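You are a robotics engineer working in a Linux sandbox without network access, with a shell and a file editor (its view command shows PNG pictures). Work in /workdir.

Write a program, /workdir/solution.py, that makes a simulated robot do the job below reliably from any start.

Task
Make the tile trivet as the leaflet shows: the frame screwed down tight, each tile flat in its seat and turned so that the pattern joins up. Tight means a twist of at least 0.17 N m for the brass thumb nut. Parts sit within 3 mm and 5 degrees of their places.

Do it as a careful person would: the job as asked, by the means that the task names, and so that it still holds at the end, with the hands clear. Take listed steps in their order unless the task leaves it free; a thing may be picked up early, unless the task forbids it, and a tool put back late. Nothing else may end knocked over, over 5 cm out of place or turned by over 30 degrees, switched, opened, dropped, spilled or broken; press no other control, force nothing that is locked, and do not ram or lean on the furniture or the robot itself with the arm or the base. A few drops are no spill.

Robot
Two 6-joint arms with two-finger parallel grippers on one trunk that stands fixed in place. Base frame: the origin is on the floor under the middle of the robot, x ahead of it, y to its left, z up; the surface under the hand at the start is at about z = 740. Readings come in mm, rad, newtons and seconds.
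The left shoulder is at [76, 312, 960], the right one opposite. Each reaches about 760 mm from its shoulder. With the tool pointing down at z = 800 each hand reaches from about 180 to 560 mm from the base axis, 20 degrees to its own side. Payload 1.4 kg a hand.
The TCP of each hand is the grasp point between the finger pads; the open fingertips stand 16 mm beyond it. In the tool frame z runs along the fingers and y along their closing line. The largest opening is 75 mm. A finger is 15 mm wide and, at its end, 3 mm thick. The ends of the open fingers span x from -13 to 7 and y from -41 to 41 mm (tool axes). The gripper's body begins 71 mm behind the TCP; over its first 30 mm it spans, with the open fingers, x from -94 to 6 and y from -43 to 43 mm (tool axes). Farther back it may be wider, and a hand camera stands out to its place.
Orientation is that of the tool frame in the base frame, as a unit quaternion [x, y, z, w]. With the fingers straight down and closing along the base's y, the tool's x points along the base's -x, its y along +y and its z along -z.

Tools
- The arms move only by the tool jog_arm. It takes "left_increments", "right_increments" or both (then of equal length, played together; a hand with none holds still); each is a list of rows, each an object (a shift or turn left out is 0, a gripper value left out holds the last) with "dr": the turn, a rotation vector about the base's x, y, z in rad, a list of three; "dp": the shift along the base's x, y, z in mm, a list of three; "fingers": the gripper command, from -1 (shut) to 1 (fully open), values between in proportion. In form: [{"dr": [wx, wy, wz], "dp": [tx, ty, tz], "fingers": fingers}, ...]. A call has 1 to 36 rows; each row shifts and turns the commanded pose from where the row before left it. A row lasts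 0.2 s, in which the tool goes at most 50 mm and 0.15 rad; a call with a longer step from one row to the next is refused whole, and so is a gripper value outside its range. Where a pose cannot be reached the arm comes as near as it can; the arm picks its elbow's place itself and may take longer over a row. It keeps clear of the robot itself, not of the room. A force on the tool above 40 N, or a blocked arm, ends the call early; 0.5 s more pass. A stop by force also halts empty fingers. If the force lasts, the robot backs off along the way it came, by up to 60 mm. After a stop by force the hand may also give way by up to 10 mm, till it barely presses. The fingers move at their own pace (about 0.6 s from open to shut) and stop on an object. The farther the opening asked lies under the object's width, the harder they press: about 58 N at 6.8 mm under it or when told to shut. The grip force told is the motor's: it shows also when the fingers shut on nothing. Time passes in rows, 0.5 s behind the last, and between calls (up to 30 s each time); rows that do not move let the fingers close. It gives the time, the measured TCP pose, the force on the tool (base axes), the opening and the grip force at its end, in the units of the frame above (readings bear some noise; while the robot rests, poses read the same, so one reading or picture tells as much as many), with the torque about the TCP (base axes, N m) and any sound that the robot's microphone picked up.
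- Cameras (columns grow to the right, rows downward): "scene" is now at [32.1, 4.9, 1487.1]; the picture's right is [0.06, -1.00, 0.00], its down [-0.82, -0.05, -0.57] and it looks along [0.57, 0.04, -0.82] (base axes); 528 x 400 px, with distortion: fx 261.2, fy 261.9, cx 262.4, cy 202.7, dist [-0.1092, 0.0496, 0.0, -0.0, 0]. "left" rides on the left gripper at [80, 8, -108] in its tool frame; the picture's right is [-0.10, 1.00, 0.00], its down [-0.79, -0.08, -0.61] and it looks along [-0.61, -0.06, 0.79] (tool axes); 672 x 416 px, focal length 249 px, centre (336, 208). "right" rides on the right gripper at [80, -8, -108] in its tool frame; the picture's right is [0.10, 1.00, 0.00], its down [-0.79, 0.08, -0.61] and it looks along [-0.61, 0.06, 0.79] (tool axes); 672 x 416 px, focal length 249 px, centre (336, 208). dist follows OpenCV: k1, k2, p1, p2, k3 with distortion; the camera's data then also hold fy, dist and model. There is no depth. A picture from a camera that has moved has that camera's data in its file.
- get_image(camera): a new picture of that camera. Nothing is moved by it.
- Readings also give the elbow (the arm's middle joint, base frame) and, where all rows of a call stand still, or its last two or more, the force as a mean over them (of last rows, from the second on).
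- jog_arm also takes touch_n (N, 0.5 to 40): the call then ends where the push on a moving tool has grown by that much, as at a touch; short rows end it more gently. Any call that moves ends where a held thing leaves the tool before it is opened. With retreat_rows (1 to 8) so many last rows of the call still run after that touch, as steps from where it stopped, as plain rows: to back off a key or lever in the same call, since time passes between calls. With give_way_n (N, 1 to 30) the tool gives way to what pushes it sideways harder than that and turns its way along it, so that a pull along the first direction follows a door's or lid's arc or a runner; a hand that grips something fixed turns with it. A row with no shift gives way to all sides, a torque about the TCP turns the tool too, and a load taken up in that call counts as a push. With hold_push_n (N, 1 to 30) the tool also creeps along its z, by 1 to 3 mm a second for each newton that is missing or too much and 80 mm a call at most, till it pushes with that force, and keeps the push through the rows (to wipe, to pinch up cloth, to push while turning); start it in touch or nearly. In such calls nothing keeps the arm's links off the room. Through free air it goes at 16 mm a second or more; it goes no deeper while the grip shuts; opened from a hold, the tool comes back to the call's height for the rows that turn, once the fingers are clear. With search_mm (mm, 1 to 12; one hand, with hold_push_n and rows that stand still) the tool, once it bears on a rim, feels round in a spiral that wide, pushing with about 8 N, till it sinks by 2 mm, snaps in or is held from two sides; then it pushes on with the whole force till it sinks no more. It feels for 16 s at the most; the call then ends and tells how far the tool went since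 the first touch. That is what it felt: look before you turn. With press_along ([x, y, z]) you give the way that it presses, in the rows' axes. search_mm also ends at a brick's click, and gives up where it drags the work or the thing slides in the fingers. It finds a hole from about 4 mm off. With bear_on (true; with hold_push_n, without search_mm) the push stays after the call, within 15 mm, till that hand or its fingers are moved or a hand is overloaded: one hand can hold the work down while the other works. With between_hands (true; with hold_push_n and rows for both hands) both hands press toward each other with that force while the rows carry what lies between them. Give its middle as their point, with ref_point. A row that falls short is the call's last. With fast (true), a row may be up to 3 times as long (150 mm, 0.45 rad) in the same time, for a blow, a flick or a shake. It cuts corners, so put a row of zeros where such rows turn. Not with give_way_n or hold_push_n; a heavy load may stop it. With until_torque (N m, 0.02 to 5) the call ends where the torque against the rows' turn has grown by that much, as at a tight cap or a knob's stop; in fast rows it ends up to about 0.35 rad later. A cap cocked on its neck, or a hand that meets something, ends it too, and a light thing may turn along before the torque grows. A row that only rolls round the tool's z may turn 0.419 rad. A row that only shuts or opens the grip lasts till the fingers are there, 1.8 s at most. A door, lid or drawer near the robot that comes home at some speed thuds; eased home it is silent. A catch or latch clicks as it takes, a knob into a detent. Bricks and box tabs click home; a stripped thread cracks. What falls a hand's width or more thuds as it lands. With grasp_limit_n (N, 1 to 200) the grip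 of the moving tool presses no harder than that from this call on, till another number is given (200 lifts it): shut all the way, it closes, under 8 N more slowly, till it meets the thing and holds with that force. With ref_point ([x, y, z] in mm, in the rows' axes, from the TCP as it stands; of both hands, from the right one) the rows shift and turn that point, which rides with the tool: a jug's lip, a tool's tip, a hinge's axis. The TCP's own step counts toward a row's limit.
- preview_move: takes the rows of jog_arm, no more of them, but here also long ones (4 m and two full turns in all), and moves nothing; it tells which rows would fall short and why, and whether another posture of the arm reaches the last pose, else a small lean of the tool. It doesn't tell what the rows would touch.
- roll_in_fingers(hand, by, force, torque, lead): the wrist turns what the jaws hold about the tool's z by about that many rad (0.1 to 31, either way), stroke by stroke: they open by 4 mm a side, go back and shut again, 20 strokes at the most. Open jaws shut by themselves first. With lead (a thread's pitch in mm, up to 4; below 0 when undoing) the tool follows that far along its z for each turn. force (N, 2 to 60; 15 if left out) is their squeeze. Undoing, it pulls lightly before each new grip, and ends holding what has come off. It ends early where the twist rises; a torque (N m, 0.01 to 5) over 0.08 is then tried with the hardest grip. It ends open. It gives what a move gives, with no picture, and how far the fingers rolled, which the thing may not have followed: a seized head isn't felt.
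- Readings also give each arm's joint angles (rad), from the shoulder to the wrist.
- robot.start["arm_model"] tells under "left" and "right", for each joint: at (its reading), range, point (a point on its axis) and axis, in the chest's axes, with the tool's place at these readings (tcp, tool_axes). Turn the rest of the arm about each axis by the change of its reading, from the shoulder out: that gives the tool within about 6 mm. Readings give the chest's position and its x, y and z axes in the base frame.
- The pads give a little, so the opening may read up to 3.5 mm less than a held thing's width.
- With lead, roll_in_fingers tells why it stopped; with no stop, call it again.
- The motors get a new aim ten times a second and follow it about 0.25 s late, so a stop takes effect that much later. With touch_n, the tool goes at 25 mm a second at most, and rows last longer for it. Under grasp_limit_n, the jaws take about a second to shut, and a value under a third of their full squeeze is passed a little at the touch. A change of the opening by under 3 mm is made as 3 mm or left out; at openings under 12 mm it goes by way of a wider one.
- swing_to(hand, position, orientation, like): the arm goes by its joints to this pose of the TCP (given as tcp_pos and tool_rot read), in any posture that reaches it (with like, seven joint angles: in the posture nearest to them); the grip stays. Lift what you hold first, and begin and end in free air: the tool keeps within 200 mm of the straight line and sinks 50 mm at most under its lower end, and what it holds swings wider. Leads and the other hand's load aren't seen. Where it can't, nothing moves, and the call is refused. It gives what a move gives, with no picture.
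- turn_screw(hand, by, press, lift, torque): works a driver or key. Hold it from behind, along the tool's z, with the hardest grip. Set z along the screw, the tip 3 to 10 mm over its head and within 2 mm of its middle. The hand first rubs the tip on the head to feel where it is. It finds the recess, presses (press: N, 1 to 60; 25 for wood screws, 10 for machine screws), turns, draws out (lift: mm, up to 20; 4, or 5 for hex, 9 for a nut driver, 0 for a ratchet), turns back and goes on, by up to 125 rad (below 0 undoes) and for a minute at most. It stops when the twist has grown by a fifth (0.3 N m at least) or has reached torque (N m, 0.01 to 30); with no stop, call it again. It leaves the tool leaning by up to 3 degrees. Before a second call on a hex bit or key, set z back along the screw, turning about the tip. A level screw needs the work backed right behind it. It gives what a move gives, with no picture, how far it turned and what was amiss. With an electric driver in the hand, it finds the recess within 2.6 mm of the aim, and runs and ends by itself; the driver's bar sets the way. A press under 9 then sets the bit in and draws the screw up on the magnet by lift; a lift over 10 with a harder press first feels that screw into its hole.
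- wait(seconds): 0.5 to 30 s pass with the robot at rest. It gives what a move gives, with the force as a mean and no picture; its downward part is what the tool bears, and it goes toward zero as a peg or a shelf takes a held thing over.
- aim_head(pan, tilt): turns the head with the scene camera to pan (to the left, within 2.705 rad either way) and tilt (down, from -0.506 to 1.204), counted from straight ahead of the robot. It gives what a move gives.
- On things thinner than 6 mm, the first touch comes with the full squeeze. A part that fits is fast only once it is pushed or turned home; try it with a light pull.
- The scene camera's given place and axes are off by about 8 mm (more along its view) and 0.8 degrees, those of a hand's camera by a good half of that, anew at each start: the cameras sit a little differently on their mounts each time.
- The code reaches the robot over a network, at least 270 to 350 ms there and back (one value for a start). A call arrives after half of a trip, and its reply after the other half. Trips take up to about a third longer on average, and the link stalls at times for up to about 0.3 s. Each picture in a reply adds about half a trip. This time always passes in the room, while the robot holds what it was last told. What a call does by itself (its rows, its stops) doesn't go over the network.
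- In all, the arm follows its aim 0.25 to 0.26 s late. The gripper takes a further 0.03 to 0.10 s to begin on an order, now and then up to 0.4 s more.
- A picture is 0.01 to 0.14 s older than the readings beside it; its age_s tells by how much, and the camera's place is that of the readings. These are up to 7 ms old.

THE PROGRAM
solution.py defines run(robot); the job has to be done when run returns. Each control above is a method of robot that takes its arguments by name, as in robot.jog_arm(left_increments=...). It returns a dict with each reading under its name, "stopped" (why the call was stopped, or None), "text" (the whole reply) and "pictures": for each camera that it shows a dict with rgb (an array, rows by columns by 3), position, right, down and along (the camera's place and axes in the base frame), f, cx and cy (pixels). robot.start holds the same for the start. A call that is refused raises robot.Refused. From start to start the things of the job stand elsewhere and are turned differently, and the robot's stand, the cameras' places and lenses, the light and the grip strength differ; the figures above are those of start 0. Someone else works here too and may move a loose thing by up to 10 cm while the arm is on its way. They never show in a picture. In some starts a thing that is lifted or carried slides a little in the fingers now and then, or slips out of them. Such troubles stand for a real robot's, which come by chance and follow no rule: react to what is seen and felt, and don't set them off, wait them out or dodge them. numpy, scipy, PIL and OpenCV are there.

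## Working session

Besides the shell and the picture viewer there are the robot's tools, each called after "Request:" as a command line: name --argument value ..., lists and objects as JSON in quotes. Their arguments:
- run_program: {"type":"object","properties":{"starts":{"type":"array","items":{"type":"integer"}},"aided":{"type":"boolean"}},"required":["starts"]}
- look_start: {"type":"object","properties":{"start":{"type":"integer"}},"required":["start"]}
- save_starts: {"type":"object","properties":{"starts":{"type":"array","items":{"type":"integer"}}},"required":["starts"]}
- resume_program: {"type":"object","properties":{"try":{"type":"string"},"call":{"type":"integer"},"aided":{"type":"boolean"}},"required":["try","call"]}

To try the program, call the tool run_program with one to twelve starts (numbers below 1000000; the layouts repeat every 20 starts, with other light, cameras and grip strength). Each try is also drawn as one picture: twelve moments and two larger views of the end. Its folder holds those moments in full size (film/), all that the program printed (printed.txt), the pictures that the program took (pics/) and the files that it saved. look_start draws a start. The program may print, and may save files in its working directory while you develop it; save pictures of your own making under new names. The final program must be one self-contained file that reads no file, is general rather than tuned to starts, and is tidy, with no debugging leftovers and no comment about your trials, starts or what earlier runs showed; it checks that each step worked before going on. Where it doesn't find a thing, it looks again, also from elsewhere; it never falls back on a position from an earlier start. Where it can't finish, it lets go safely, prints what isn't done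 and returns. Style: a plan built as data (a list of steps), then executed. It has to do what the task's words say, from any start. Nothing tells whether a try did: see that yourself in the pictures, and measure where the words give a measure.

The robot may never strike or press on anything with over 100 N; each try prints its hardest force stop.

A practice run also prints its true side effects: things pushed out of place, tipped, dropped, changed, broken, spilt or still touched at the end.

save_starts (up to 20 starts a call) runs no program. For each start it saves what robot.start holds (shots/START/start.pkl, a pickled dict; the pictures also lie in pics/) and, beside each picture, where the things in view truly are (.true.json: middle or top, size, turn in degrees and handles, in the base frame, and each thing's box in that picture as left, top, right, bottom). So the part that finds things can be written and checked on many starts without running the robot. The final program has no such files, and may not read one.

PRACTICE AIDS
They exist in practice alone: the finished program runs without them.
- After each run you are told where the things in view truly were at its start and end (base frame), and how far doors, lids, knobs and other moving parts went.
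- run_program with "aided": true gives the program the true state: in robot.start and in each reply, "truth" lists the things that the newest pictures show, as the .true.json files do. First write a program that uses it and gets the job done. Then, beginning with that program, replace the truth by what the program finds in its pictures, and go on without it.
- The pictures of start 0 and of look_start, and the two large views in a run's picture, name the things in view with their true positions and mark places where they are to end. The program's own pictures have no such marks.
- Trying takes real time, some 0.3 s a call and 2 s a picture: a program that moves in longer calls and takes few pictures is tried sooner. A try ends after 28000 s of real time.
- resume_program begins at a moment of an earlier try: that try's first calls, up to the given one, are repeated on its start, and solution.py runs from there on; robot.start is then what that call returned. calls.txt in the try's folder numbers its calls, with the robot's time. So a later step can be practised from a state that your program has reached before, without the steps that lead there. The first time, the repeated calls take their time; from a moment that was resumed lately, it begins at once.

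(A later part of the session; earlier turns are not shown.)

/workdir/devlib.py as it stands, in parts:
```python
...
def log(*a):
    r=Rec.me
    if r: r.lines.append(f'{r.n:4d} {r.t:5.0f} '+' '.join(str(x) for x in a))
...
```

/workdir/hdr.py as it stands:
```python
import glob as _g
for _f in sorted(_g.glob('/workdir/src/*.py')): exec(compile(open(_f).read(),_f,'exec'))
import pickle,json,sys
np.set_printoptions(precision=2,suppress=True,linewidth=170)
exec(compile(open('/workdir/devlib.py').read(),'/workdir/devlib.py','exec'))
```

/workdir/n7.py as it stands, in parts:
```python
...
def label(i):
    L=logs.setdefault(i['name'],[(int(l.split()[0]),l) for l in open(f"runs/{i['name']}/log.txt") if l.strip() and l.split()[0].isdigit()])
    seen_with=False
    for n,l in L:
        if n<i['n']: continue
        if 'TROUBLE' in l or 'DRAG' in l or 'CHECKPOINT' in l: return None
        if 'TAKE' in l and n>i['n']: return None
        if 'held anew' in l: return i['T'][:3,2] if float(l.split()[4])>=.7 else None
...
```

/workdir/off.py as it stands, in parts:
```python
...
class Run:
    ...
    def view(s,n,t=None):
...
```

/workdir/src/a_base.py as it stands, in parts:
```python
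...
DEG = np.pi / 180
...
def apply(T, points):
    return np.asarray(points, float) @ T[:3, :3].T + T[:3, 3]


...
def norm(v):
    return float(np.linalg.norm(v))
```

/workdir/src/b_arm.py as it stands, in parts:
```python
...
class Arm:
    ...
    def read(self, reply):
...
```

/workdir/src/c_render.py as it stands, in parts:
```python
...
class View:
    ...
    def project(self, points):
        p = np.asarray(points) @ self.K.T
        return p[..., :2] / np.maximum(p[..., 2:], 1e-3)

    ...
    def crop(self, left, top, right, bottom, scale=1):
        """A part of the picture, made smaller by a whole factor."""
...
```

```bash
cd /workdir && grep -H -E "TROUBLE|DROPPED|STOPPED|REFUSED" runs/034*/log.txt | sed 's#runs/034_##; s#/log.txt##' | cut -c1-170; ls runs/034_start80 runs/034_start80/film
```

```text
start80: 255   455 TROUBLE put on the right rail : the right rail does not sit in its seat 
start80: 538  1066 STOPPED stopped in row 7 (left hand): the torque grew by the amount asked; the commanded pose is now the measured one
start80: 745  1516 STOPPED stopped in row 5 (right hand): the torque grew by the amount asked; the commanded pose is now the measured one
start80:1220  2557 TROUBLE lay the far right tile : the corner tile has been moved 
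start81: 491   925 STOPPED stopped in row 12 (left hand): the torque grew by the amount asked; the commanded pose is now the measured one
start81: 674  1336 STOPPED stopped in row 11 (right hand): the torque grew by the amount asked; the commanded pose is now the measured one
start81: 732  1443 STOPPED stopped in row 4 (left hand): the torque grew by the amount asked; the commanded pose is now the measured one
start81: 743  1467 STOPPED stopped in row 26 (left hand): the torque grew by the amount asked; the commanded pose is now the measured one
start81: 754  1491 STOPPED stopped in row 4 (left hand): the torque grew by the amount asked; the commanded pose is now the measured one
start81: 764  1513 STOPPED stopped in row 27 (left hand): the torque grew by the amount asked; the commanded pose is now the measured one
start81: 777  1545 STOPPED stopped in row 25 (left hand): the torque grew by the amount asked; the commanded pose is now the measured one
start81: 788  1569 STOPPED stopped in row 4 (left hand): the torque grew by the amount asked; the commanded pose is now the measured one
start81: 806  1614 STOPPED stopped in row 20 (left hand): the torque grew by the amount asked; the commanded pose is now the measured one
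start81: 859  1776 STOPPED stopped in row 10 (left hand): the torque grew by the amount asked; the commanded pose is now the measured one
start81: 933  1901 STOPPED stopped in row 3 (right hand): the torque grew by the amount asked; the commanded pose is now the measured one
start81:1176  2439 STOPPED stopped in row 6 (right hand): the held thing left the tool; the commanded pose is now the measured one
start81:1176  2439 TROUBLE lay the right tile : the right arm was stopped in row 6 (right hand): the held thing left the tool; the commanded pose is now the measured one 
start81:1179  2443 DROPPED edge tile [359.8  -2.7 824.6]
start82: 205   406 TROUBLE put on the far left nut : the thumb nut keeps being somewhere else 
start82: 403   858 STOPPED stopped in row 6 (left hand): the torque grew by the amount asked; the commanded pose is now the measured one
start82: 712  1497 STOPPED stopped in row 20 (left hand): the torque grew by the amount asked; the commanded pose is now the measured one
start82: 758  1634 STOPPED stopped in row 19 (left hand): the torque grew by the amount asked; the commanded pose is now the measured one
start82: 775  1680 STOPPED stopped in row 16 (left hand): the torque grew by the amount asked; the commanded pose is now the measured one
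start82: 882  1942 STOPPED stopped in row 23 (right hand): the torque grew by the amount asked; the commanded pose is now the measured one
start83: 500   938 STOPPED stopped in row 10 (left hand): the torque grew by the amount asked; the commanded pose is now the measured one
start83: 724  1406 STOPPED stopped in row 12 (right hand): the torque grew by the amount asked; the commanded pose is now the measured one
start83: 817  1605 STOPPED stopped in row 30 (left hand): the torque grew by the amount asked; the commanded pose is now the measured one
start83: 843  1677 STOPPED stopped in row 5 (left hand): the torque grew by the amount asked; the commanded pose is now the measured one
start83: 855  1703 STOPPED stopped in row 28 (left hand): the torque grew by the amount asked; the commanded pose is now the measured one
start83: 887  1794 STOPPED stopped in row 4 (left hand): the torque grew by the amount asked; the commanded pose is now the measured one
start83: 897  1816 STOPPED stopped in row 22 (left hand): the torque grew by the amount asked; the commanded pose is now the measured one
start83:1017  2061 STOPPED stopped in row 26 (right hand): the torque grew by the amount asked; the commanded pose is now the measured one
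start83:1037  2116 STOPPED stopped in row 23 (right hand): the torque grew by the amount asked; the commanded pose is now the measured one
start83:1062  2194 STOPPED stopped in row 26 (right hand): the torque grew by the amount asked; the commanded pose is now the measured one
start83:1087  2266 STOPPED stopped in row 23 (right hand): the held thing left the tool; the commanded pose is now the measured one
start85: 537   985 STOPPED stopped in row 3 (left hand): the torque grew by the amount asked; the commanded pose is now the measured one
start85: 731  1402 STOPPED stopped in row 8 (right hand): the torque grew by the amount asked; the commanded pose is now the measured one
start85: 790  1511 STOPPED stopped in row 28 (left hand): the torque grew by the amount asked; the commanded pose is now the measured one
start85: 817  1578 STOPPED stopped in row 5 (left hand): the torque grew by the amount asked; the commanded pose is now the measured one
start85: 828  1600 STOPPED stopped in row 24 (left hand): the torque grew by the amount asked; the commanded pose is now the measured one
start85: 839  1628 STOPPED stopped in row 24 (left hand): the torque grew by the amount asked; the commanded pose is now the measured one
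start85: 850  1654 STOPPED stopped in row 23 (left hand): the torque grew by the amount asked; the commanded pose is now the measured one
start85: 876  1726 STOPPED stopped in row 22 (left hand): the torque grew by the amount asked; the commanded pose is now the measured one
start85:1047  2057 STOPPED stopped in row 22 (right hand): the torque grew by the amount asked; the commanded pose is now the measured one
start85:1065  2101 STOPPED stopped in row 3 (right hand): the torque grew by the amount asked; the commanded pose is now the measured one
start85:1075  2122 STOPPED stopped in row 19 (right hand): the torque grew by the amount asked; the commanded pose is now the measured one
start85:1086  2151 STOPPED stopped in row 26 (right hand): the torque grew by the amount asked; the commanded pose is now the measured one
start85:1104  2200 STOPPED stopped in row 16 (right hand): the torque grew by the amount asked; the commanded pose is now the measured one
start85:1115  2227 STOPPED stopped in row 23 (right hand): the torque grew by the amount asked; the commanded pose is now the measured one
start85:1133  2276 STOPPED stopped in row 20 (right hand): the torque grew by the amount asked; the commanded pose is now the measured one
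start85:1143  2298 STOPPED stopped in row 3 (right hand): the torque grew by the amount asked; the commanded pose is now the measured one
start85:1154  2319 STOPPED stopped in row 15 (right hand): the torque grew by the amount asked; the commanded pose is now the measured one
start85:1189  2379 STOPPED stopped in row 5 (right hand): the held thing left the tool; the commanded pose is now the measured one
start85:1189  2379 TROUBLE lay the middle tile : the right arm was stopped in row 5 (right hand): the held thing left the tool; the commanded pose is now the measured one
start85:1192  2382 DROPPED middle tile [438.6  93.9 829.1]
start89: 501   986 STOPPED stopped in row 10 (left hand): the torque grew by the amount asked; the commanded pose is now the measured one
start89: 688  1410 STOPPED stopped in row 19 (right hand): the torque grew by the amount asked; the commanded pose is now the measured one
start89: 728  1484 STOPPED stopped in row 6 (right hand): the held thing left the tool; the commanded pose is now the measured one
start89: 728  1484 TROUBLE put on the near left nut : the right arm was stopped in row 6 (right hand): the held thing left the tool; the commanded pose is now the measure
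start89: 731  1488 DROPPED thumb nut [ 659.9 -470.6  827.2]
start89: 764  1573 TROUBLE put on the near left nut : the near left nut is not in its seat 
start89: 895  1947 STOPPED stopped in row 27 (left hand): the torque grew by the amount asked; the commanded pose is now the measured one
start89: 991  2155 STOPPED stopped in row 21 (right hand): the torque grew by the amount asked; the commanded pose is now the measured one
start89:1001  2183 STOPPED stopped in row 23 (right hand): the torque grew by the amount asked; the commanded pose is now the measured one
start89:1012  2213 STOPPED stopped in row 23 (right hand): the torque grew by the amount asked; the commanded pose is now the measured one
start89:1050  2329 STOPPED stopped in row 20 (right hand): the torque grew by the amount asked; the commanded pose is now the measured one
start91: 689  1425 STOPPED stopped in row 19 (left hand): the torque grew by the amount asked; the commanded pose is now the measured one
start91: 720  1517 STOPPED stopped in row 24 (left hand): the torque grew by the amount asked; the commanded pose is now the measured one
start91: 731  1540 STOPPED stopped in row 3 (left hand): the torque grew by the amount asked; the commanded pose is now the measured one
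start91: 776  1667 STOPPED stopped in row 9 (left hand): the torque grew by the amount asked; the commanded pose is now the measured one
start91: 835  1767 TROUBLE put on the near right nut : the near right nut is not in its seat 
start91: 954  2065 STOPPED stopped in row 27 (right hand): the torque grew by the amount asked; the commanded pose is now the measured one
start91: 986  2160 STOPPED stopped in row 25 (right hand): the torque grew by the amount asked; the commanded pose is now the measured one
start91:1011  2231 STOPPED stopped in row 20 (right hand): the torque grew by the amount asked; the commanded pose is now the measured one
start91:1021  2257 STOPPED stopped in row 22 (right hand): the torque grew by the amount asked; the commanded pose is now the measured one
start93: 188   343 STOPPED stopped in row 6 (right hand): the held thing left the tool; the commanded pose is now the measured one
start93: 188   343 TROUBLE put on the right rail : the right arm was stopped in row 6 (right hand): the held thing left the tool; the commanded pose is now the measured o
start93: 191   347 DROPPED dark rail [ 512.4 -152.2  788.1]
start93: 403   800 STOPPED stopped in row 6 (left hand): the torque grew by the amount asked; the commanded pose is now the measured one
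start93: 780  1487 STOPPED stopped in row 4 (left hand): the torque grew by the amount asked; the commanded pose is now the measured one
start93: 818  1598 STOPPED stopped in row 21 (left hand): the torque grew by the amount asked; the commanded pose is now the measured one
start93: 829  1626 STOPPED stopped in row 22 (left hand): the torque grew by the amount asked; the commanded pose is now the measured one
start93: 839  1653 STOPPED stopped in row 22 (left hand): the torque grew by the amount asked; the commanded pose is now the measured one
start93: 857  1696 STOPPED stopped in row 3 (left hand): the torque grew by the amount asked; the commanded pose is now the measured one
start93: 867  1713 STOPPED stopped in row 5 (left hand): the torque grew by the amount asked; the commanded pose is now the measured one
start93: 884  1755 STOPPED stopped in row 21 (left hand): the torque grew by the amount asked; the commanded pose is now the measured one
start93: 901  1806 STOPPED stopped in row 27 (left hand): the torque grew by the amount asked; the commanded pose is now the measured one
start93:1039  2102 STOPPED stopped in row 31 (left hand): the torque grew by the amount asked; the commanded pose is now the measured one
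start93:1066  2177 STOPPED stopped in row 25 (left hand): the torque grew by the amount asked; the commanded pose is now the measured one
start93:1169  2338 STOPPED stopped in row 6 (left hand): the held thing left the tool; the commanded pose is now the measured one
start93:1169  2338 TROUBLE lay the left tile : the left arm was stopped in row 6 (left hand): the held thing left the tool; the commanded pose is now the measured one 
start93:1170  2339 DROPPED edge tile [533.1 303.5 783. ]
start94: 842  1673 STOPPED stopped in row 20 (left hand): the torque grew by the amount asked; the commanded pose is now the measured one
start94: 894  1824 STOPPED stopped in row 8 (left hand): the torque grew by the amount asked; the commanded pose is now the measured one
start94:1018  2040 STOPPED stopped in row 26 (right hand): the torque grew by the amount asked; the commanded pose is now the measured one
start94:1052  2135 STOPPED stopped in row 22 (right hand): the torque grew by the amount asked; the commanded pose is now the measured one
start94:1077  2210 STOPPED stopped in row 27 (right hand): the torque grew by the amount asked; the commanded pose is now the measured one
start94:1097  2262 STOPPED stopped in row 16 (right hand): the held thing left the tool; the commanded pose is now the measured one
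start94:1115  2297 STOPPED stopped in row 6 (right hand): the torque grew by the amount asked; the commanded pose is now the measured one
start94:1259  2551 STOPPED stopped in row 6 (left hand): the held thing left the tool; the commanded pose is now the measured one
start94:1259  2551 TROUBLE lay the right tile : the left arm was stopped in row 6 (left hand): the held thing left the tool; the commanded pose is now the measured one 
start94:1260  2552 DROPPED edge tile [507.1  66.9 829.6]
start94:1275  2602 TROUBLE lay the right tile : the edge tile keeps being somewhere else 
start94:1368  2779 STOPPED stopped in row 7 (left hand): the held thing left the tool; the commanded pose is now the measured one
start94:1368  2779 TROUBLE lay the near tile : the left arm was stopped in row 7 (left hand): the held thing left the tool; the commanded pose is now the measured one 
start94:1369  2781 DROPPED edge tile [608.4 181.8 823.8]
start95: 188   333 TROUBLE put on the left rail : the dark rail does not go in 
start95: 499   971 STOPPED stopped in row 3 (left hand): the torque grew by the amount asked; the commanded pose is now the measured one
start95: 847  1645 STOPPED stopped in row 26 (left hand): the torque grew by the amount asked; the commanded pose is now the measured one
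start95: 893  1783 STOPPED stopped in row 23 (left hand): the torque grew by the amount asked; the commanded pose is now the measured one
start95: 918  1854 STOPPED stopped in row 24 (left hand): the torque grew by the amount asked; the commanded pose is now the measured one
start95: 929  1882 STOPPED stopped in row 23 (left hand): the torque grew by the amount asked; the commanded pose is now the measured one
start95: 940  1910 STOPPED stopped in row 17 (left hand): the torque grew by the amount asked; the commanded pose is now the measured one
start95: 998  2004 TROUBLE put on the near right nut : the near right nut is not in its seat 
start95:1008  2034 TROUBLE put on the near right nut : no hand can take the thumb nut 
start95:1124  2368 STOPPED stopped in row 29 (left hand): the torque grew by the amount asked; the commanded pose is now the measured one
start95:1135  2400 STOPPED stopped in row 29 (left hand): the torque grew by the amount asked; the commanded pose is now the measured one
start95:1162  2474 STOPPED stopped in row 21 (left hand): the torque grew by the amount asked; the commanded pose is now the measured one
start95:1174  2499 STOPPED stopped in row 6 (left hand): the torque grew by the amount asked; the commanded pose is now the measured one
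start96: 241   423 STOPPED stopped in row 6 (right hand): the held thing left the tool; the commanded pose is now the measured one
start96: 241   423 TROUBLE put on the right rail : the right arm was stopped in row 6 (right hand): the held thing left the tool; the commanded pose is now the measured o
start96: 244   428 DROPPED dark rail [342.9  19.5 775.6]
start96: 838  1636 STOPPED stopped in row 21 (left hand): the torque grew by the amount asked; the commanded pose is now the measured one
start96: 849  1663 STOPPED stopped in row 22 (left hand): the torque grew by the amount asked; the commanded pose is now the measured one
start96: 861  1693 STOPPED stopped in row 25 (left hand): the torque grew by the amount asked; the commanded pose is now the measured one
start96: 980  1986 STOPPED stopped in row 21 (left hand): the torque grew by the amount asked; the commanded pose is now the measured one
start96:1374  2736 STOPPED stopped in row 6 (left hand): the held thing left the tool; the commanded pose is now the measured one
start96:1374  2736 TROUBLE lay the near right tile : the left arm was stopped in row 6 (left hand): the held thing left the tool; the commanded pose is now the measured o
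start96:1375  2737 DROPPED corner tile [688.4 105.  844.7]
start98: 715  1484 STOPPED stopped in row 21 (left hand): the torque grew by the amount asked; the commanded pose is now the measured one
start98: 725  1511 STOPPED stopped in row 20 (left hand): the torque grew by the amount asked; the commanded pose is now the measured one
start98: 756  1605 STOPPED stopped in row 19 (left hand): the torque grew by the amount asked; the commanded pose is now the measured one
start98: 789  1699 STOPPED stopped in row 19 (left hand): the torque grew by the amount asked; the commanded pose is now the measured one
start98: 799  1726 STOPPED stopped in row 29 (left hand): the torque grew by the amount asked; the commanded pose is now the measured one
start98: 864  1863 STOPPED stopped in row 23 (right hand): the torque grew by the amount asked; the commanded pose is now the measured one
start98: 890  1936 STOPPED stopped in row 25 (right hand): the torque grew by the amount asked; the commanded pose is now the measured one
start98: 901  1964 STOPPED stopped in row 26 (right hand): the torque grew by the amount asked; the commanded pose is now the measured one
start98: 927  2035 STOPPED stopped in row 8 (right hand): the torque grew by the amount asked; the commanded pose is now the measured one
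start98: 944  2081 STOPPED stopped in row 27 (right hand): the torque grew by the amount asked; the commanded pose is now the measured one
start98: 955  2112 STOPPED stopped in row 23 (right hand): the torque grew by the amount asked; the commanded pose is now the measured one
start98: 966  2139 STOPPED stopped in row 12 (right hand): the torque grew by the amount asked; the commanded pose is now the measured one
start98:1303  2697 TROUBLE lay the near left tile : the corner tile has been moved 
runs/034_start80:
calls.txt
film
film.png
log.txt
pics
printed.txt
rec.pkl
solution.py
state1023.pkl
state1042.pkl
state105.pkl
state1072.pkl
state1108.pkl
state1142.pkl
state1172.pkl
state1216.pkl
state1252.pkl
state1274.pkl
state1311.pkl
state1313.pkl
state1317.pkl
state1318.pkl
state169.pkl
state22.pkl
state333.pkl
state38.pkl
state390.pkl
state4.pkl
state40.pkl
state559.pkl
state588.pkl
state69.pkl
state7.pkl
state765.pkl
state797.pkl
state895.pkl
state930.pkl

runs/034_start80/film:
00_0s.png
01_77s.png
02_151s.png
03_296s.png
04_458s.png
05_760s.png
06_940s.png
07_1284s.png
08_1587s.png
09_2169s.png
10_2533s.png
11_2742s.png
```

```bash
cd /workdir && cat > twist.py <<'EOF'
import sys,glob,re
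for d in sorted(glob.glob('runs/%s_*'%sys.argv[1])):
    out=[];tw=[];h=None
    for l in open(d+'/log.txt'):
        w=l.split()
        if len(w)<3: continue
        if w[2]=='felt': tw.append(float(w[4]))
        if w[2]=='then': tw[-1]=float(w[3])
        if w[2]=='turned': h=w[5]
        if w[2]=='CHECKPOINT' and 'tighten' in l: out.append(f'{tw[-2]:.2f}/{tw[-1]:.2f} h{h} n{len(tw)}'); tw=[]
    print(d[5:],' | '.join(out))
EOF
python3 twist.py 034
```

```text
034_start80 0.25/0.23 h-0.5 n23 | 0.30/0.29 h-0.5 n24 | 0.28/0.28 h-0.5 n13 | 0.40/0.33 h-0.5 n13
034_start81 0.27/0.32 h-0.3 n31 | 0.27/0.22 h-0.5 n22 | 0.45/0.45 h0.2 n17 | 0.42/0.41 h-0.5 n14
034_start82 0.34/0.31 h-0.4 n21 | 0.27/0.25 h-0.5 n24 | 0.46/0.35 h-0.5 n14 | 0.34/0.40 h-0.5 n13
034_start83 0.32/0.25 h-0.5 n30 | 0.29/0.31 h-0.5 n23 | 0.38/0.28 h0.9 n15 | 0.25/0.27 h-0.5 n14
034_start85 0.36/0.35 h-0.5 n30 | 0.27/0.25 h-0.5 n21 | 0.25/0.25 h-0.2 n15 | 0.31/0.29 h-0.5 n17
034_start89 0.26/0.33 h-0.5 n31 | 0.24/0.21 h-0.5 n20 | 0.39/0.44 h-0.3 n13 | 0.49/0.41 h-0.5 n14
034_start91 0.34/0.24 h-0.5 n23 | 0.22/0.31 h-0.5 n21 | 0.52/0.45 h-0.5 n15 | 0.47/0.45 h-0.5 n14
034_start93 0.33/0.26 h-0.5 n21 | 0.32/0.38 h-0.2 n36 | 0.33/0.26 h-0.5 n17 | 0.30/0.34 h0.8 n13
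034_start94 0.34/0.42 h-0.5 n34 | 0.31/0.37 h-0.5 n23 | 0.43/0.44 h0.4 n14 | 0.05/0.32 h-0.5 n15
034_start95 0.25/0.20 h-0.5 n20 | 0.31/0.35 h-0.3 n32 | 0.38/0.42 h0.9 n14 | 0.34/0.35 h0.5 n14
034_start96 0.14/0.21 h-0.5 n22 | 0.26/0.29 h-0.5 n30 | 0.34/0.35 h-0.5 n14 | 0.35/0.28 h0.4 n14
034_start98 0.26/0.26 h-0.5 n23 | 0.29/0.28 h1.3 n24 | 0.35/0.40 h-0.5 n15 | 0.39/0.26 h-0.5 n15
```

```bash
cd /workdir && awk '$1>=1060 && $1<=1135' runs/034_start94/log.txt | grep -E "felt|then|turned|STOP|rim|CHECK" | cut -c1-130; echo; grep -E "felt|then|turned|STOP|rim|CHECK" runs/034_start96/log.txt | awk '/tighten the far left/{exit} {print}' | tail -n 14 | cut -c1-130; cat > ends.py <<'EOF'
import sys,glob,cv2,numpy as np
ims=[]
for d in sorted(glob.glob('runs/%s_*'%sys.argv[1])):
    f=sorted((f for f in glob.glob(d+'/pics/*.png') if 'scene' not in f),key=lambda f:int(f.split('/')[-1].split('_')[0]))[-1]
    im=cv2.imread(f)[::-1,::-1][130:,150:520].copy()
    cv2.putText(im,d.split('start')[-1],(4,20),0,.7,(0,0,255),2); ims.append(im)
while len(ims)%4: ims.append(ims[0]*0)
cv2.imwrite('v/o.png',np.vstack([np.hstack(ims[i:i+4]) for i in range(0,len(ims),4)]))
EOF
python3 ends.py 034
```

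```text
1062  2157   felt 0.06 -0.01 [-1.2, -1.6, 0.6] 22.2
1064  2166   turned -200 height 0.2
1069  2180   felt 0.09 0.02 [-2.4, -1.7, 1.2] 22.6
1071  2188   turned -200 height -0.4
1076  2201   felt 0.08 0.01 [-3.6, -2.8, 1.7] 22.6
1077  2210 STOPPED stopped in row 27 (right hand): the torque grew by the amount asked; the commanded pose is now the measured one
1088  2234   felt 0.09 0.01 [-1.1, -1.8, 1.7] 22.6
1090  2242   turned -200 height -0.5
1096  2257   felt 0.16 0.08 [-2.0, -0.9, 1.8] 22.6
1097  2262 STOPPED stopped in row 16 (right hand): the held thing left the tool; the commanded pose is now the measured one
1106  2281   felt 0.28 0.2 [-1.8, -1.8, 1.1] 22.6
1107  2283      then 0.37
1108  2284   turned -28 height -0.5
1114  2294   felt 0.13 0.05 [-3.2, -0.8, 0.5] 22.2
1115  2297 STOPPED stopped in row 6 (right hand): the torque grew by the amount asked; the commanded pose is now the measured one
1125  2315   felt 0.4 0.32 [-2.8, -0.3, 1.5] 22.6
1126  2316   turned -15 height -0.5
1129  2321 CHECKPOINT 1129 tighten the near right nut

 451   870   turned -115 height 0.3
 456   880   felt 0.1 0.03 [4.5, -1.0, 0.1] 22.4
 458   886   turned -116 height -0.1
 463   897   felt 0.1 0.02 [5.2, -2.5, -1.6] 22.8
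 465   904   turned -116 height -0.3
 470   915   felt 0.19 0.11 [3.8, -3.5, -0.7] 22.4
 471   917      then 0.22
 472   918   turned -30 height -0.5
 477   926   felt 0.21 0.12 [5.7, -2.4, -2.7] 22.8
 478   928      then 0.14
 479   930   turned -30 height -0.5
 484   938   felt 0.3 0.21 [4.5, -2.8, -1.3] 22.8
 485   940      then 0.21
 486   941   turned -30 height -0.5
```

View /workdir/v/o.png

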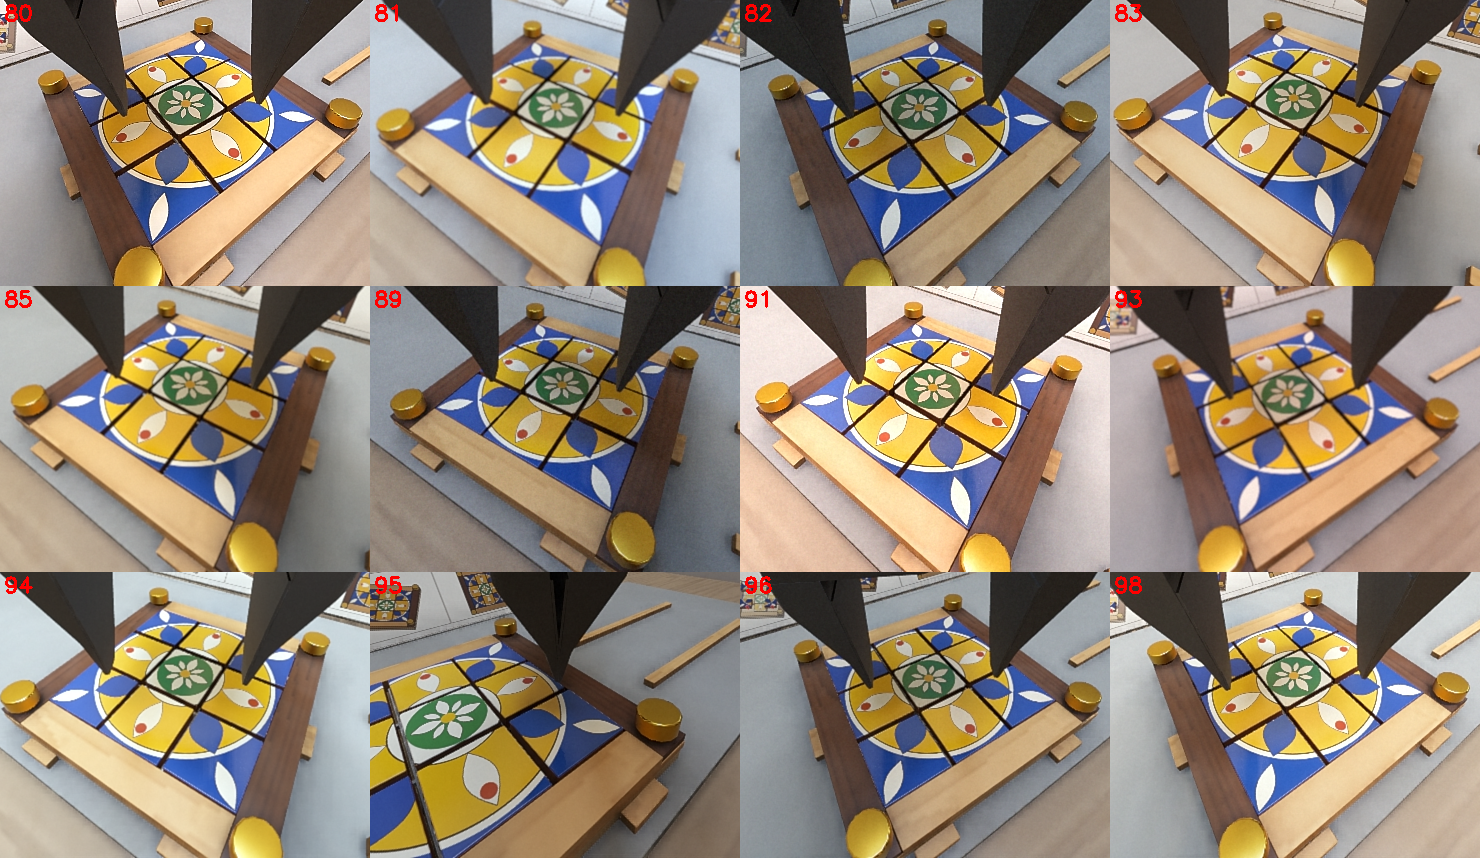

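```bash
cd /workdir && s(){ echo "== $1"; awk -v a=$2 -v b=$3 '$1>=a && $1<=b' runs/034_start$1/log.txt | grep -v -E "miss|found (edge|corner|middle)" | cut -c1-150; }; s 89 738 766; s 91 800 836; s 95 965 1012
```

```text
== 89
 738  1514 SEARCH [531.5 -81.9 757. ]
 738  1514   odd 0.0 0.0 1
 738  1514   odd 0.25 0.74 59
 738  1514   odd 0.0 0.0 0
 738  1514   odd 0.14 0.18 58
 738  1514   odd 0.51 0.76 82
 738  1514   odd 0.79 0.59 59
 740  1526 SEARCH (380, -450, 757.0)
 740  1526   odd 0.11 0.49 58
 740  1526   odd 0.38 0.6 82
 740  1526   found thumb nut 0.4 [ 578.5 -321.7  761.2] -24 
 740  1526 TAKE thumb nut right lean24 side0 az15 tip[-2.8  0.  -2.5] final cost3.2
 742  1540   with right lean24 side0 az0 tip[-2.8  0.  -2.5] final cost2.2 [603.1 -312.4 750.9 | -0.0 -0.0 0.0] 
 744  1544   tip off [-0.0 -2.9 0.6 | -0.1 -0.0 -0.2]
 746  1546   tip off [-0.1 0.8 17.5 | 0.8 -0.0 0.2]
 748  1549   tip off [1.4 -1.2 -0.4 | 0.2 -0.5 0.0]
 749  1551   closed 22.4 53.1
 751  1554   held anew 1.0 None [1.2 0.1 -0.9 | -0.0 -0.2 -0.0]
 751  1554   hold off [2.5 0.1 -1.7 | 0.2 0.3 -0.1] 22.4
 751  1554 INSERT near left nut drop 0 slant 0.0
 753  1560   at [-2.4 -0.5 12.4 | -0.2 0.2 0.2] hold [4.9 0.1 13.1] 1.47
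 755  1562   at [-0.4 -0.3 12.9 | -0.0 -0.3 -0.4] hold [4.9 0.0 13.2] 1.47
 757  1563   at [2.1 -0.3 13.4 | 0.1 -0.9 -0.7] hold [4.9 -0.0 13.2] 1.47
 759  1566   at [-0.2 -0.1 6.7 | 0.1 -0.1 -0.7] hold [4.8 0.1 13.1] 1.47
 760  1566   at [-0.2 -0.1 6.7 | 0.1 -0.1 -0.7] hold [4.9 0.0 13.1] 1.47
 764  1573   weak seated 0.08 86
 764  1573   seated [-0.0 0.2 4.8 | -0.0 -0.0 -0.0] height 4.8 0.08 
 764  1573 TROUBLE put on the near left nut : the near left nut is not in its seat 
== 91
 800  1716   tip off [-0.7 -0.9 1.4 | -0.1 -0.3 -0.5]
 802  1719   tip off [4.9 -2.3 10.9 | -0.4 -1.6 -0.4]
 804  1722   tip off [2.3 -1.7 5.8 | -0.2 -1.0 -0.4]
 807  1726   tip off [-6.7 0.9 -2.7 | 0.4 0.5 -0.2]
 809  1729   tip off [3.4 -1.3 5.6 | -0.0 -0.9 -0.2]
 812  1734   closed 22.8 59.3
 814  1737   held anew 0.83 None [-0.1 -0.2 -0.7 | 0.0 0.0 -0.0]
 814  1737   hold off [-1.9 -0.2 -2.1 | -0.0 0.7 -0.3] 22.8
 814  1737 INSERT near right nut drop 0 slant 0.0
 816  1744   at [0.5 -3.8 17.7 | 0.4 -0.3 -0.3] hold [2.4 -0.5 12.4] 2.43
 818  1746   held free 0.78 0.44 [-0.5 -1.4 3.0 | 0.7 1.4 -0.8]
 818  1746   at [4.1 -3.0 15.3 | -1.0 0.8 1.7] hold [1.9 -1.9 15.4] 2.43
 820  1748   held free 0.77 0.67 [-2.2 2.2 2.5 | 0.0 0.1 -0.0]
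 820  1748   at [4.8 1.9 13.5 | -0.3 1.4 1.7] hold [-0.3 0.4 17.9] 2.43
 822  1751   held free 0.8 0.71 [-1.5 -2.0 2.3 | -0.0 0.0 0.0]
 822  1751   at [-1.2 -1.5 8.0 | -0.0 0.6 0.2] hold [-1.8 -1.6 20.2] 2.49
 824  1753   held free 0.81 0.74 [-0.9 1.0 1.4 | -0.0 0.0 0.0]
 824  1753   at [4.2 0.2 15.9 | 0.0 -0.7 0.4] hold [-2.7 -0.6 21.6] 2.49
 826  1755   at [1.1 0.2 13.7 | -0.4 0.1 0.7] hold [-2.6 -0.4 21.6] 2.49
 828  1757   at [-2.3 0.2 9.0 | -0.2 0.9 0.8] hold [-2.8 -0.7 21.5] 2.5
 828  1757   shove [2.1 1. ]
 830  1760   held free 0.9 0.82 [-0.5 1.1 0.8 | 0.0 0.0 -0.0]
 830  1760   at [3.0 -0.5 6.8 | -0.2 -0.1 0.1] hold [-3.3 0.4 22.3] 2.5
 831  1760   at [3.3 0.3 6.7 | -0.2 -0.2 -0.0] hold [-3.3 1.1 22.3] 2.5
 835  1767   weak seated 0.38 64
 835  1767   seated [0.3 -0.5 9.7 | 0.2 0.1 0.0] height 9.7 0.38 
 835  1767 TROUBLE put on the near right nut : the near right nut is not in its seat 
== 95
 967  1962   tip off [-2.0 3.0 16.6 | 0.2 -0.9 0.6]
 969  1966   tip off [-1.1 1.7 3.0 | -0.1 0.2 0.4]
 972  1969   tip off [-6.3 -0.0 -2.8 | -0.4 1.2 -0.0]
 975  1972   tip off [-0.1 -0.0 -1.0 | -0.5 -0.8 -0.0]
 977  1976   closed 22.7 56.3
 979  1978   held anew 0.72 None [-1.3 0.2 -1.2 | 0.1 0.7 -0.1]
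 979  1978   hold off [-0.2 0.2 -2.2 | -0.2 2.0 0.1] 22.7
 979  1978 INSERT near right nut drop 0 slant 0.0
 981  1985   held free 0.73 0.39 [-2.7 1.1 5.9 | 0.6 0.3 -0.8]
 981  1985   at [4.7 -0.1 11.7 | -1.3 0.5 1.0] hold [1.2 1.3 18.0] 2.13
 983  1987   at [-0.8 -1.2 8.1 | -0.4 2.1 -0.6] hold [1.2 0.6 18.1] 2.13
 985  1990   at [1.8 1.7 9.8 | 0.1 0.1 -0.0] hold [1.3 1.2 18.1] 2.16
 987  1992   held free 0.92 0.82 [-1.4 -1.3 2.0 | 0.0 0.0 -0.0]
 987  1992   at [1.1 -1.9 7.8 | -0.3 0.9 -0.6] hold [-0.1 -0.1 20.1] 2.16
 989  1993   held free 0.88 0.89 [-0.3 1.7 0.8 | -0.0 0.1 0.0]
 989  1993   at [1.1 3.1 11.1 | 0.3 1.0 0.3] hold [-0.5 1.6 20.9] 2.16
 991  1996   at [1.1 0.3 10.5 | -0.1 1.1 -0.7] hold [-0.5 1.5 20.9] 2.16
 993  1998   at [-2.8 -1.0 0.8 | -0.3 2.4 -0.6] hold [-0.4 0.7 21.0] 2.16
 994  1998   at [-3.7 -1.0 1.0 | -0.3 2.4 -0.4] hold [-0.4 0.7 21.0] 2.16
 998  2004   weak seated 0.34 59
 998  2004   seated [0.3 0.4 8.9 | 0.0 0.1 -0.0] height 8.9 0.34 
 998  2004 TROUBLE put on the near right nut : the near right nut is not in its seat 
1006  2020   board moved [-0.6 0.3 0.0 | -0.0 0.0 0.0] 0.9
1006  2020   found thumb nut 0.51 [399.3 -36.3 748. ] 0 astray
1006  2020 TAKE thumb nut right lean12 side0 az15 tip[-4.4  0.  -2.5] final cost3.0
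1008  2034   odd 0.77 1.3 179
1008  2034 TROUBLE put on the near right nut : no hand can take the thumb nut 
```

```bash
cd /workdir && s(){ echo "== $1"; awk -v a=$2 -v b=$3 '$1>=a && $1<=b' runs/034_start$1/log.txt | grep -v -E "miss|found (edge|corner|middle)" | cut -c1-150; }; s 82 190 216; s 94 1262 1290; s 80 1216 1232; s 98 1296 1315
```

```text
== 82
 193   353   odd 1.03 1.04 1
 193   353 TAKE thumb nut right lean12 side0 az-0 tip[-4.4  0.  -2.5] to [341.3   0. ] cost6.7
 197   372 TAKE thumb nut left lean48 side0 az-45 tip[ 0.   0.  -2.5] final cost6.6
 201   388   odd 1.05 1.07 0
 201   388 TAKE thumb nut right lean12 side0 az-0 tip[-4.4  0.  -2.5] to [341.3   0. ] cost6.7
 205   406 TROUBLE put on the far left nut : the thumb nut keeps being somewhere else 
 213   420   board moved [-0.0 0.4 0.0 | -0.0 0.0 -0.0] 0.92
 213   420   found thumb nut 0.73 [ 342.9 -363.2  748. ] 0 
 213   420   found thumb nut 0.69 [ 391.3 -272.4  748. ] 0 
 213   420   found thumb nut 0.64 [ 667.7 -462.1  748. ] 0 
 213   420   found thumb nut 0.64 [ 590.3 -372.9  756. ] 0 
 213   420 TAKE thumb nut right lean12 side0 az-15 tip[-4.4  0.  -2.5] to [341.3   0. ] cost6.7
 215   438   with right lean12 side0 az-15 tip[-4.4  0.  -2.5] to [341.3   0. ] cost5.7 [340.5 -368.7 744.0 | -0.0 -0.0 -0.0] 
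== 94
1265  2561   board moved [-0.6 -0.1 0.0 | -0.0 -0.0 -0.1] 0.97
1267  2571 SEARCH (np.float64(510.5511758709286), np.float64(66.72504123549903), 757.0)
1267  2571 TAKE edge tile left lean24 side0 az-88 tip[-2.8  0.  -1.5] to [307.6 -60. ] cost7.0
1269  2584 TAKE edge tile left lean24 side0 az2 tip[-0.  -2.8  1.5] to [344.6 -60. ] cost6.6
1271  2590 TAKE edge tile left lean24 side0 az-88 tip[-2.8  0.  -1.5] to [307.6 -60. ] cost6.0
1273  2596 TAKE edge tile left lean24 side0 az2 tip[-0.  -2.8  1.5] to [344.6 -60. ] cost6.6
1275  2602 TROUBLE lay the right tile : the edge tile keeps being somewhere else 
1283  2617   board moved [-0.5 -0.0 0.0 | -0.0 -0.0 -0.1] 0.96
1285  2627 SEARCH (np.float64(532.1644903347074), np.float64(100.88087554188256), 757.0)
1285  2627 TAKE edge tile left lean24 side0 az-88 tip[-2.8  0.  -1.5] to [307.6 -60. ] cost7.1
1287  2640   with left lean24 side0 az-88 tip[-2.8  0.  -1.5] to [307.6 -60. ] cost6.0 [532.1 100.2 752.5 | -0.0 -0.4 -87.9] 
1289  2643   tip off [2.4 0.5 0.1 | -0.1 -0.3 0.5]
== 80
1216  2541   seated [0.0 -0.8 -0.3 | 0.3 -0.1 -0.1] height -0.1 0.92 
1216  2541 CHECKPOINT 1216 lay the far left tile
1216  2541 TAKE corner tile left lean46 side0 az15 tip[0.  0.  1.5] final cost8.9
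1218  2554   with left lean46 side0 az9 tip[0.  0.  1.5] final cost7.9 [498.0 388.8 750.2 | 0.2 0.9 -80.2] 
1220  2557   weak part 0.03 200
1220  2557 TROUBLE lay the far right tile : the corner tile has been moved 
1228  2572   board moved [0.2 1.2 0.0 | -0.0 -0.0 -0.1] 0.93
1228  2572 TAKE corner tile left lean40 side0 az15 tip[-0.  -0.7  1.5] final cost9.4
1230  2588   with left lean40 side0 az9 tip[-0.  -0.7  1.5] final cost8.4 [494.7 326.6 750.0 | 0.2 0.8 -80.3] 
1232  2592   tip off [0.6 -1.1 1.8 | -0.0 0.2 -0.3]
== 98
1299  2685   seated [-0.0 0.5 0.7 | -0.2 -0.4 0.2] height 1.0 1.0 
1299  2685 CHECKPOINT 1299 lay the far right tile
1299  2685 TAKE corner tile left lean12 side0 az60 tip[ 4.4 -0.   1.5] final cost7.1
1301  2694   with left lean12 side0 az64 tip[ 4.4 -0.   1.5] final cost6.1 [451.8 369.7 752.1 | -0.5 0.4 -115.9] 
1303  2697   weak part 0.04 309
1303  2697 TROUBLE lay the near left tile : the corner tile has been moved 
1311  2712   board moved [0.3 0.7 -0.0 | -0.0 -0.0 0.0] 0.92
1311  2712 TAKE corner tile left lean24 side0 az60 tip[ 2.8 -0.   1.5] final cost7.3
1313  2724   with left lean24 side0 az59 tip[ 2.8 -0.   1.5] final cost6.3 [496.3 309.9 751.2 | 0.1 0.6 -120.5] 
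1315  2726   tip off [-0.2 -1.3 1.4 | -0.6 -0.4 -0.4]
```

```bash
cd /workdir && cat zz.py; PTS=1 python3 zz.py held 30 200 8 034_start91:814,816,818,820,822,824,828,830 034_start95:979,981,983,985,987,989,991,993 034_start89:751,753,755,757,759,760; cp v/o.png v/o1.png; python3 zz.py held 30 200 8 034_start91:814,816,818,820,822,824,828,830 034_start95:979,981,983,985,987,989,991,993 034_start89:751,753,755,757,759,760; python3 -c "
import cv2,numpy as np
cv2.imwrite('v/o.png',np.vstack([cv2.imread('v/o1.png'),cv2.imread('v/o.png')]))"
```

```text
# zz.py what half size cols RUN:n,n RUN:n ...  : zooms from several runs in one picture
import os
exec(open('off.py').read())
what=sys.argv[1].split(','); half=float(sys.argv[2]); size=int(sys.argv[3]); cols=int(sys.argv[4]); ims=[]
for a in sys.argv[5:]:
    name,ns=a.split(':'); r=Run(name); ns=ns.split(',')
    for t in r.traces:
        if t['what'] in what and str(t['n']) in ns:
            v=r.view(t['n'],t); c=v.project(t['T'][:3,3]); h=half*249/t['T'][2,3]; k=size/2/h
            M=np.array([[k,0,size/2-k*c[0]],[0,k,size/2-k*c[1]]]); im=cv2.warpAffine(v.rgb,M,(size,size),flags=cv2.INTER_LANCZOS4)
            im=np.ascontiguousarray((255*(im.clip(0,255)/255)**.75)[...,::-1].astype(np.uint8))
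            if os.environ.get('PTS') and t['px'] is not None:
                for p,hh in zip(t['px'].astype(float),t['hits']): cv2.circle(im,tuple(int(x) for x in M@[*p,1]),1,(0,220,0) if hh else (0,0,255),-1)
            cv2.putText(im,f"{name.split('start')[1]}:{t['n']} {t['agree']:.2f}",(3,14),0,.5,(0,0,255),1); ims.append(im)
while len(ims)%cols: ims.append(ims[0]*0)
cv2.imwrite('v/o.png',np.vstack([np.hstack(ims[i:i+cols]) for i in range(0,len(ims),cols)]))
```

View /workdir/v/o.png

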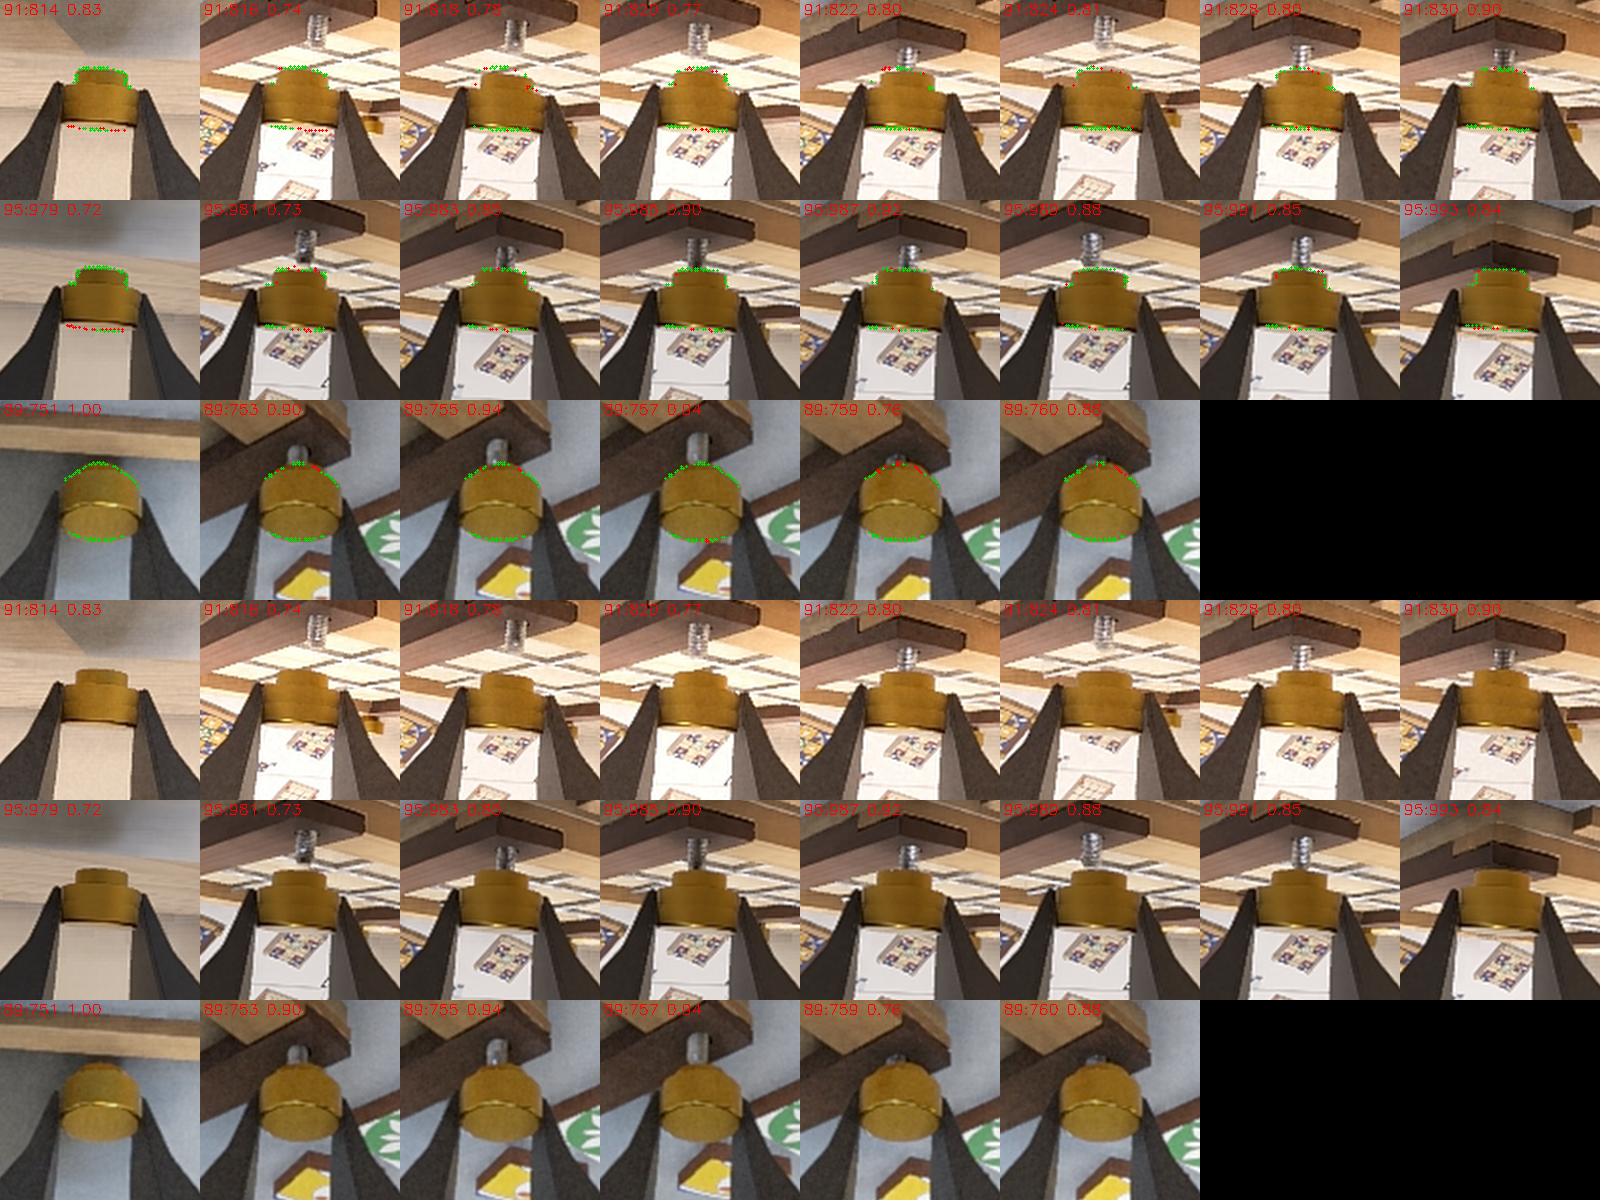

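```bash
cd /workdir && cat > h1.py <<'EOF'
exec(open('off.py').read())
# dataset: sequences of held-nut views
import re
seqs=[]
for d in sorted(glob.glob('runs/03[34]_*')):
    r=Run(d[5:]); L=[l.split(None,2) for l in open(d+'/log.txt') if len(l.split())>2]
    cur=None
    for n,t,x in L:
        n=int(n)
        if x.startswith('INSERT') and 'nut' in x: cur=dict(run=d[5:],a=n,name=' '.join(x.split()[1:4]),notin=0)
        elif cur and x.startswith('not in'): cur['notin']+=1
        elif cur and (x.startswith('CHECKPOINT') or x.startswith('TROUBLE')):
            cur['b']=n; cur['ok']=x.startswith('CHECK'); cur['why']=x.split(':')[-1][:40].strip()
            tr=[t for t in r.traces if t['what']=='held' and cur['a']<=t['n']<=n]
            cur['views']=[]
            for t in tr:
                v=r.view(t['n'],t); c=v.project(t['T'][:3,3]); w=v.crop(c[0]-70,c[1]-70,c[0]+70,c[1]+70)
                cur['views'].append(dict(n=t['n'],T=t['T'],mount=t['mount'],agree=t['agree'],rgb=w.rgb.astype(np.uint8),K=w.K,camera=w.camera,clear=w.clear,opening=t['opening']))
            seqs.append(cur); cur=None
pickle.dump(seqs,open('held.pkl','wb'))
for s in seqs:
    V=s['views']; T=V[0]['T']; top=apply(T,(0,0,8)); s['elev']=np.arcsin(-top@T[:3,2]/norm(top))/DEG
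    s['drift']=norm(V[-1]['T'][:3,3])-norm(T[:3,3])
for s in sorted(seqs,key=lambda s:s['elev']):
    if abs(s['drift'])>.5 or s['notin'] or not s['ok']: print(s['run'],s['a'],s['name'],'elev %.0f drift %.1f'%(s['elev'],s['drift']),'n',len(s['views']),'notin',s['notin'],'agree %.2f'%np.mean([v['agree'] for v in s['views']]),'' if s['ok'] else s['why'])
print(len(seqs),np.sort([s['elev'] for s in seqs]).round())
pickle.dump(seqs,open('held.pkl','wb'))
EOF
export OMP_NUM_THREADS=1; python3 h1.py; python3 zz.py part,held,seated 45 260 6 034_start89:742,744,746,748,751,757,759,760,764
```

```text
034_start95 979 near right nut elev 4 drift 9.8 n 9 notin 0 agree 0.83 the near right nut is not in its seat
034_start91 814 near right nut elev 5 drift 11.5 n 10 notin 0 agree 0.83 the near right nut is not in its seat
033_start72 246 far left nut elev 6 drift 0.0 n 24 notin 2 agree 0.79 
034_start89 800 near left nut elev 7 drift -4.1 n 8 notin 0 agree 0.74 
034_start83 941 near right nut elev 8 drift -1.9 n 22 notin 1 agree 0.84 
034_start94 935 near right nut elev 8 drift -6.1 n 29 notin 2 agree 0.88 
034_start85 933 near right nut elev 8 drift -6.1 n 40 notin 2 agree 0.86 
034_start89 727 near left nut elev 10 drift 0.0 n 1 notin 0 agree 0.80 the held thing left the tool; the comma
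033_start72 490 far right nut elev 12 drift -0.0 n 28 notin 1 agree 0.84 
033_start72 829 far right nut elev 12 drift 6.0 n 3 notin 0 agree 0.82 
033_start76 492 far right nut elev 16 drift 0.0 n 1 notin 0 agree 0.89 the held thing left the tool; the comma
034_start96 504 far right nut elev 17 drift 0.0 n 25 notin 2 agree 0.94 
033_start62 356 far left nut elev 21 drift 0.0 n 1 notin 0 agree 0.96 the held thing left the tool; the comma
033_start76 776 near left nut elev 22 drift 0.0 n 1 notin 0 agree 1.00 the held thing left the tool; the comma
034_start89 751 near left nut elev 30 drift -0.0 n 6 notin 0 agree 0.91 the near left nut is not in its seat
033_start70 840 near right nut elev 31 drift 0.1 n 28 notin 2 agree 0.90 
033_start71 1268 near right nut elev 44 drift 0.1 n 23 notin 2 agree 0.96 
103 [ 4.  5.  6.  6.  7.  7.  7.  7.  8.  8.  8.  8.  8.  8.  9. 10. 10. 10. 10. 10. 11. 11. 11. 11. 11. 11. 11. 12. 12. 12. 12. 12. 12. 12. 12. 13. 13. 13. 13. 13. 13. 14. 14. 15. 15. 15. 15. 15. 16.
 16. 16. 16. 17. 17. 17. 20. 21. 21. 22. 22. 22. 22. 22. 22. 23. 23. 23. 23. 23. 23. 23. 23. 23. 23. 24. 24. 24. 24. 24. 24. 24. 30. 31. 31. 31. 32. 32. 32. 33. 33. 34. 41. 42. 43. 43. 43. 43. 44.
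 44. 44. 44. 44. 44.]
```

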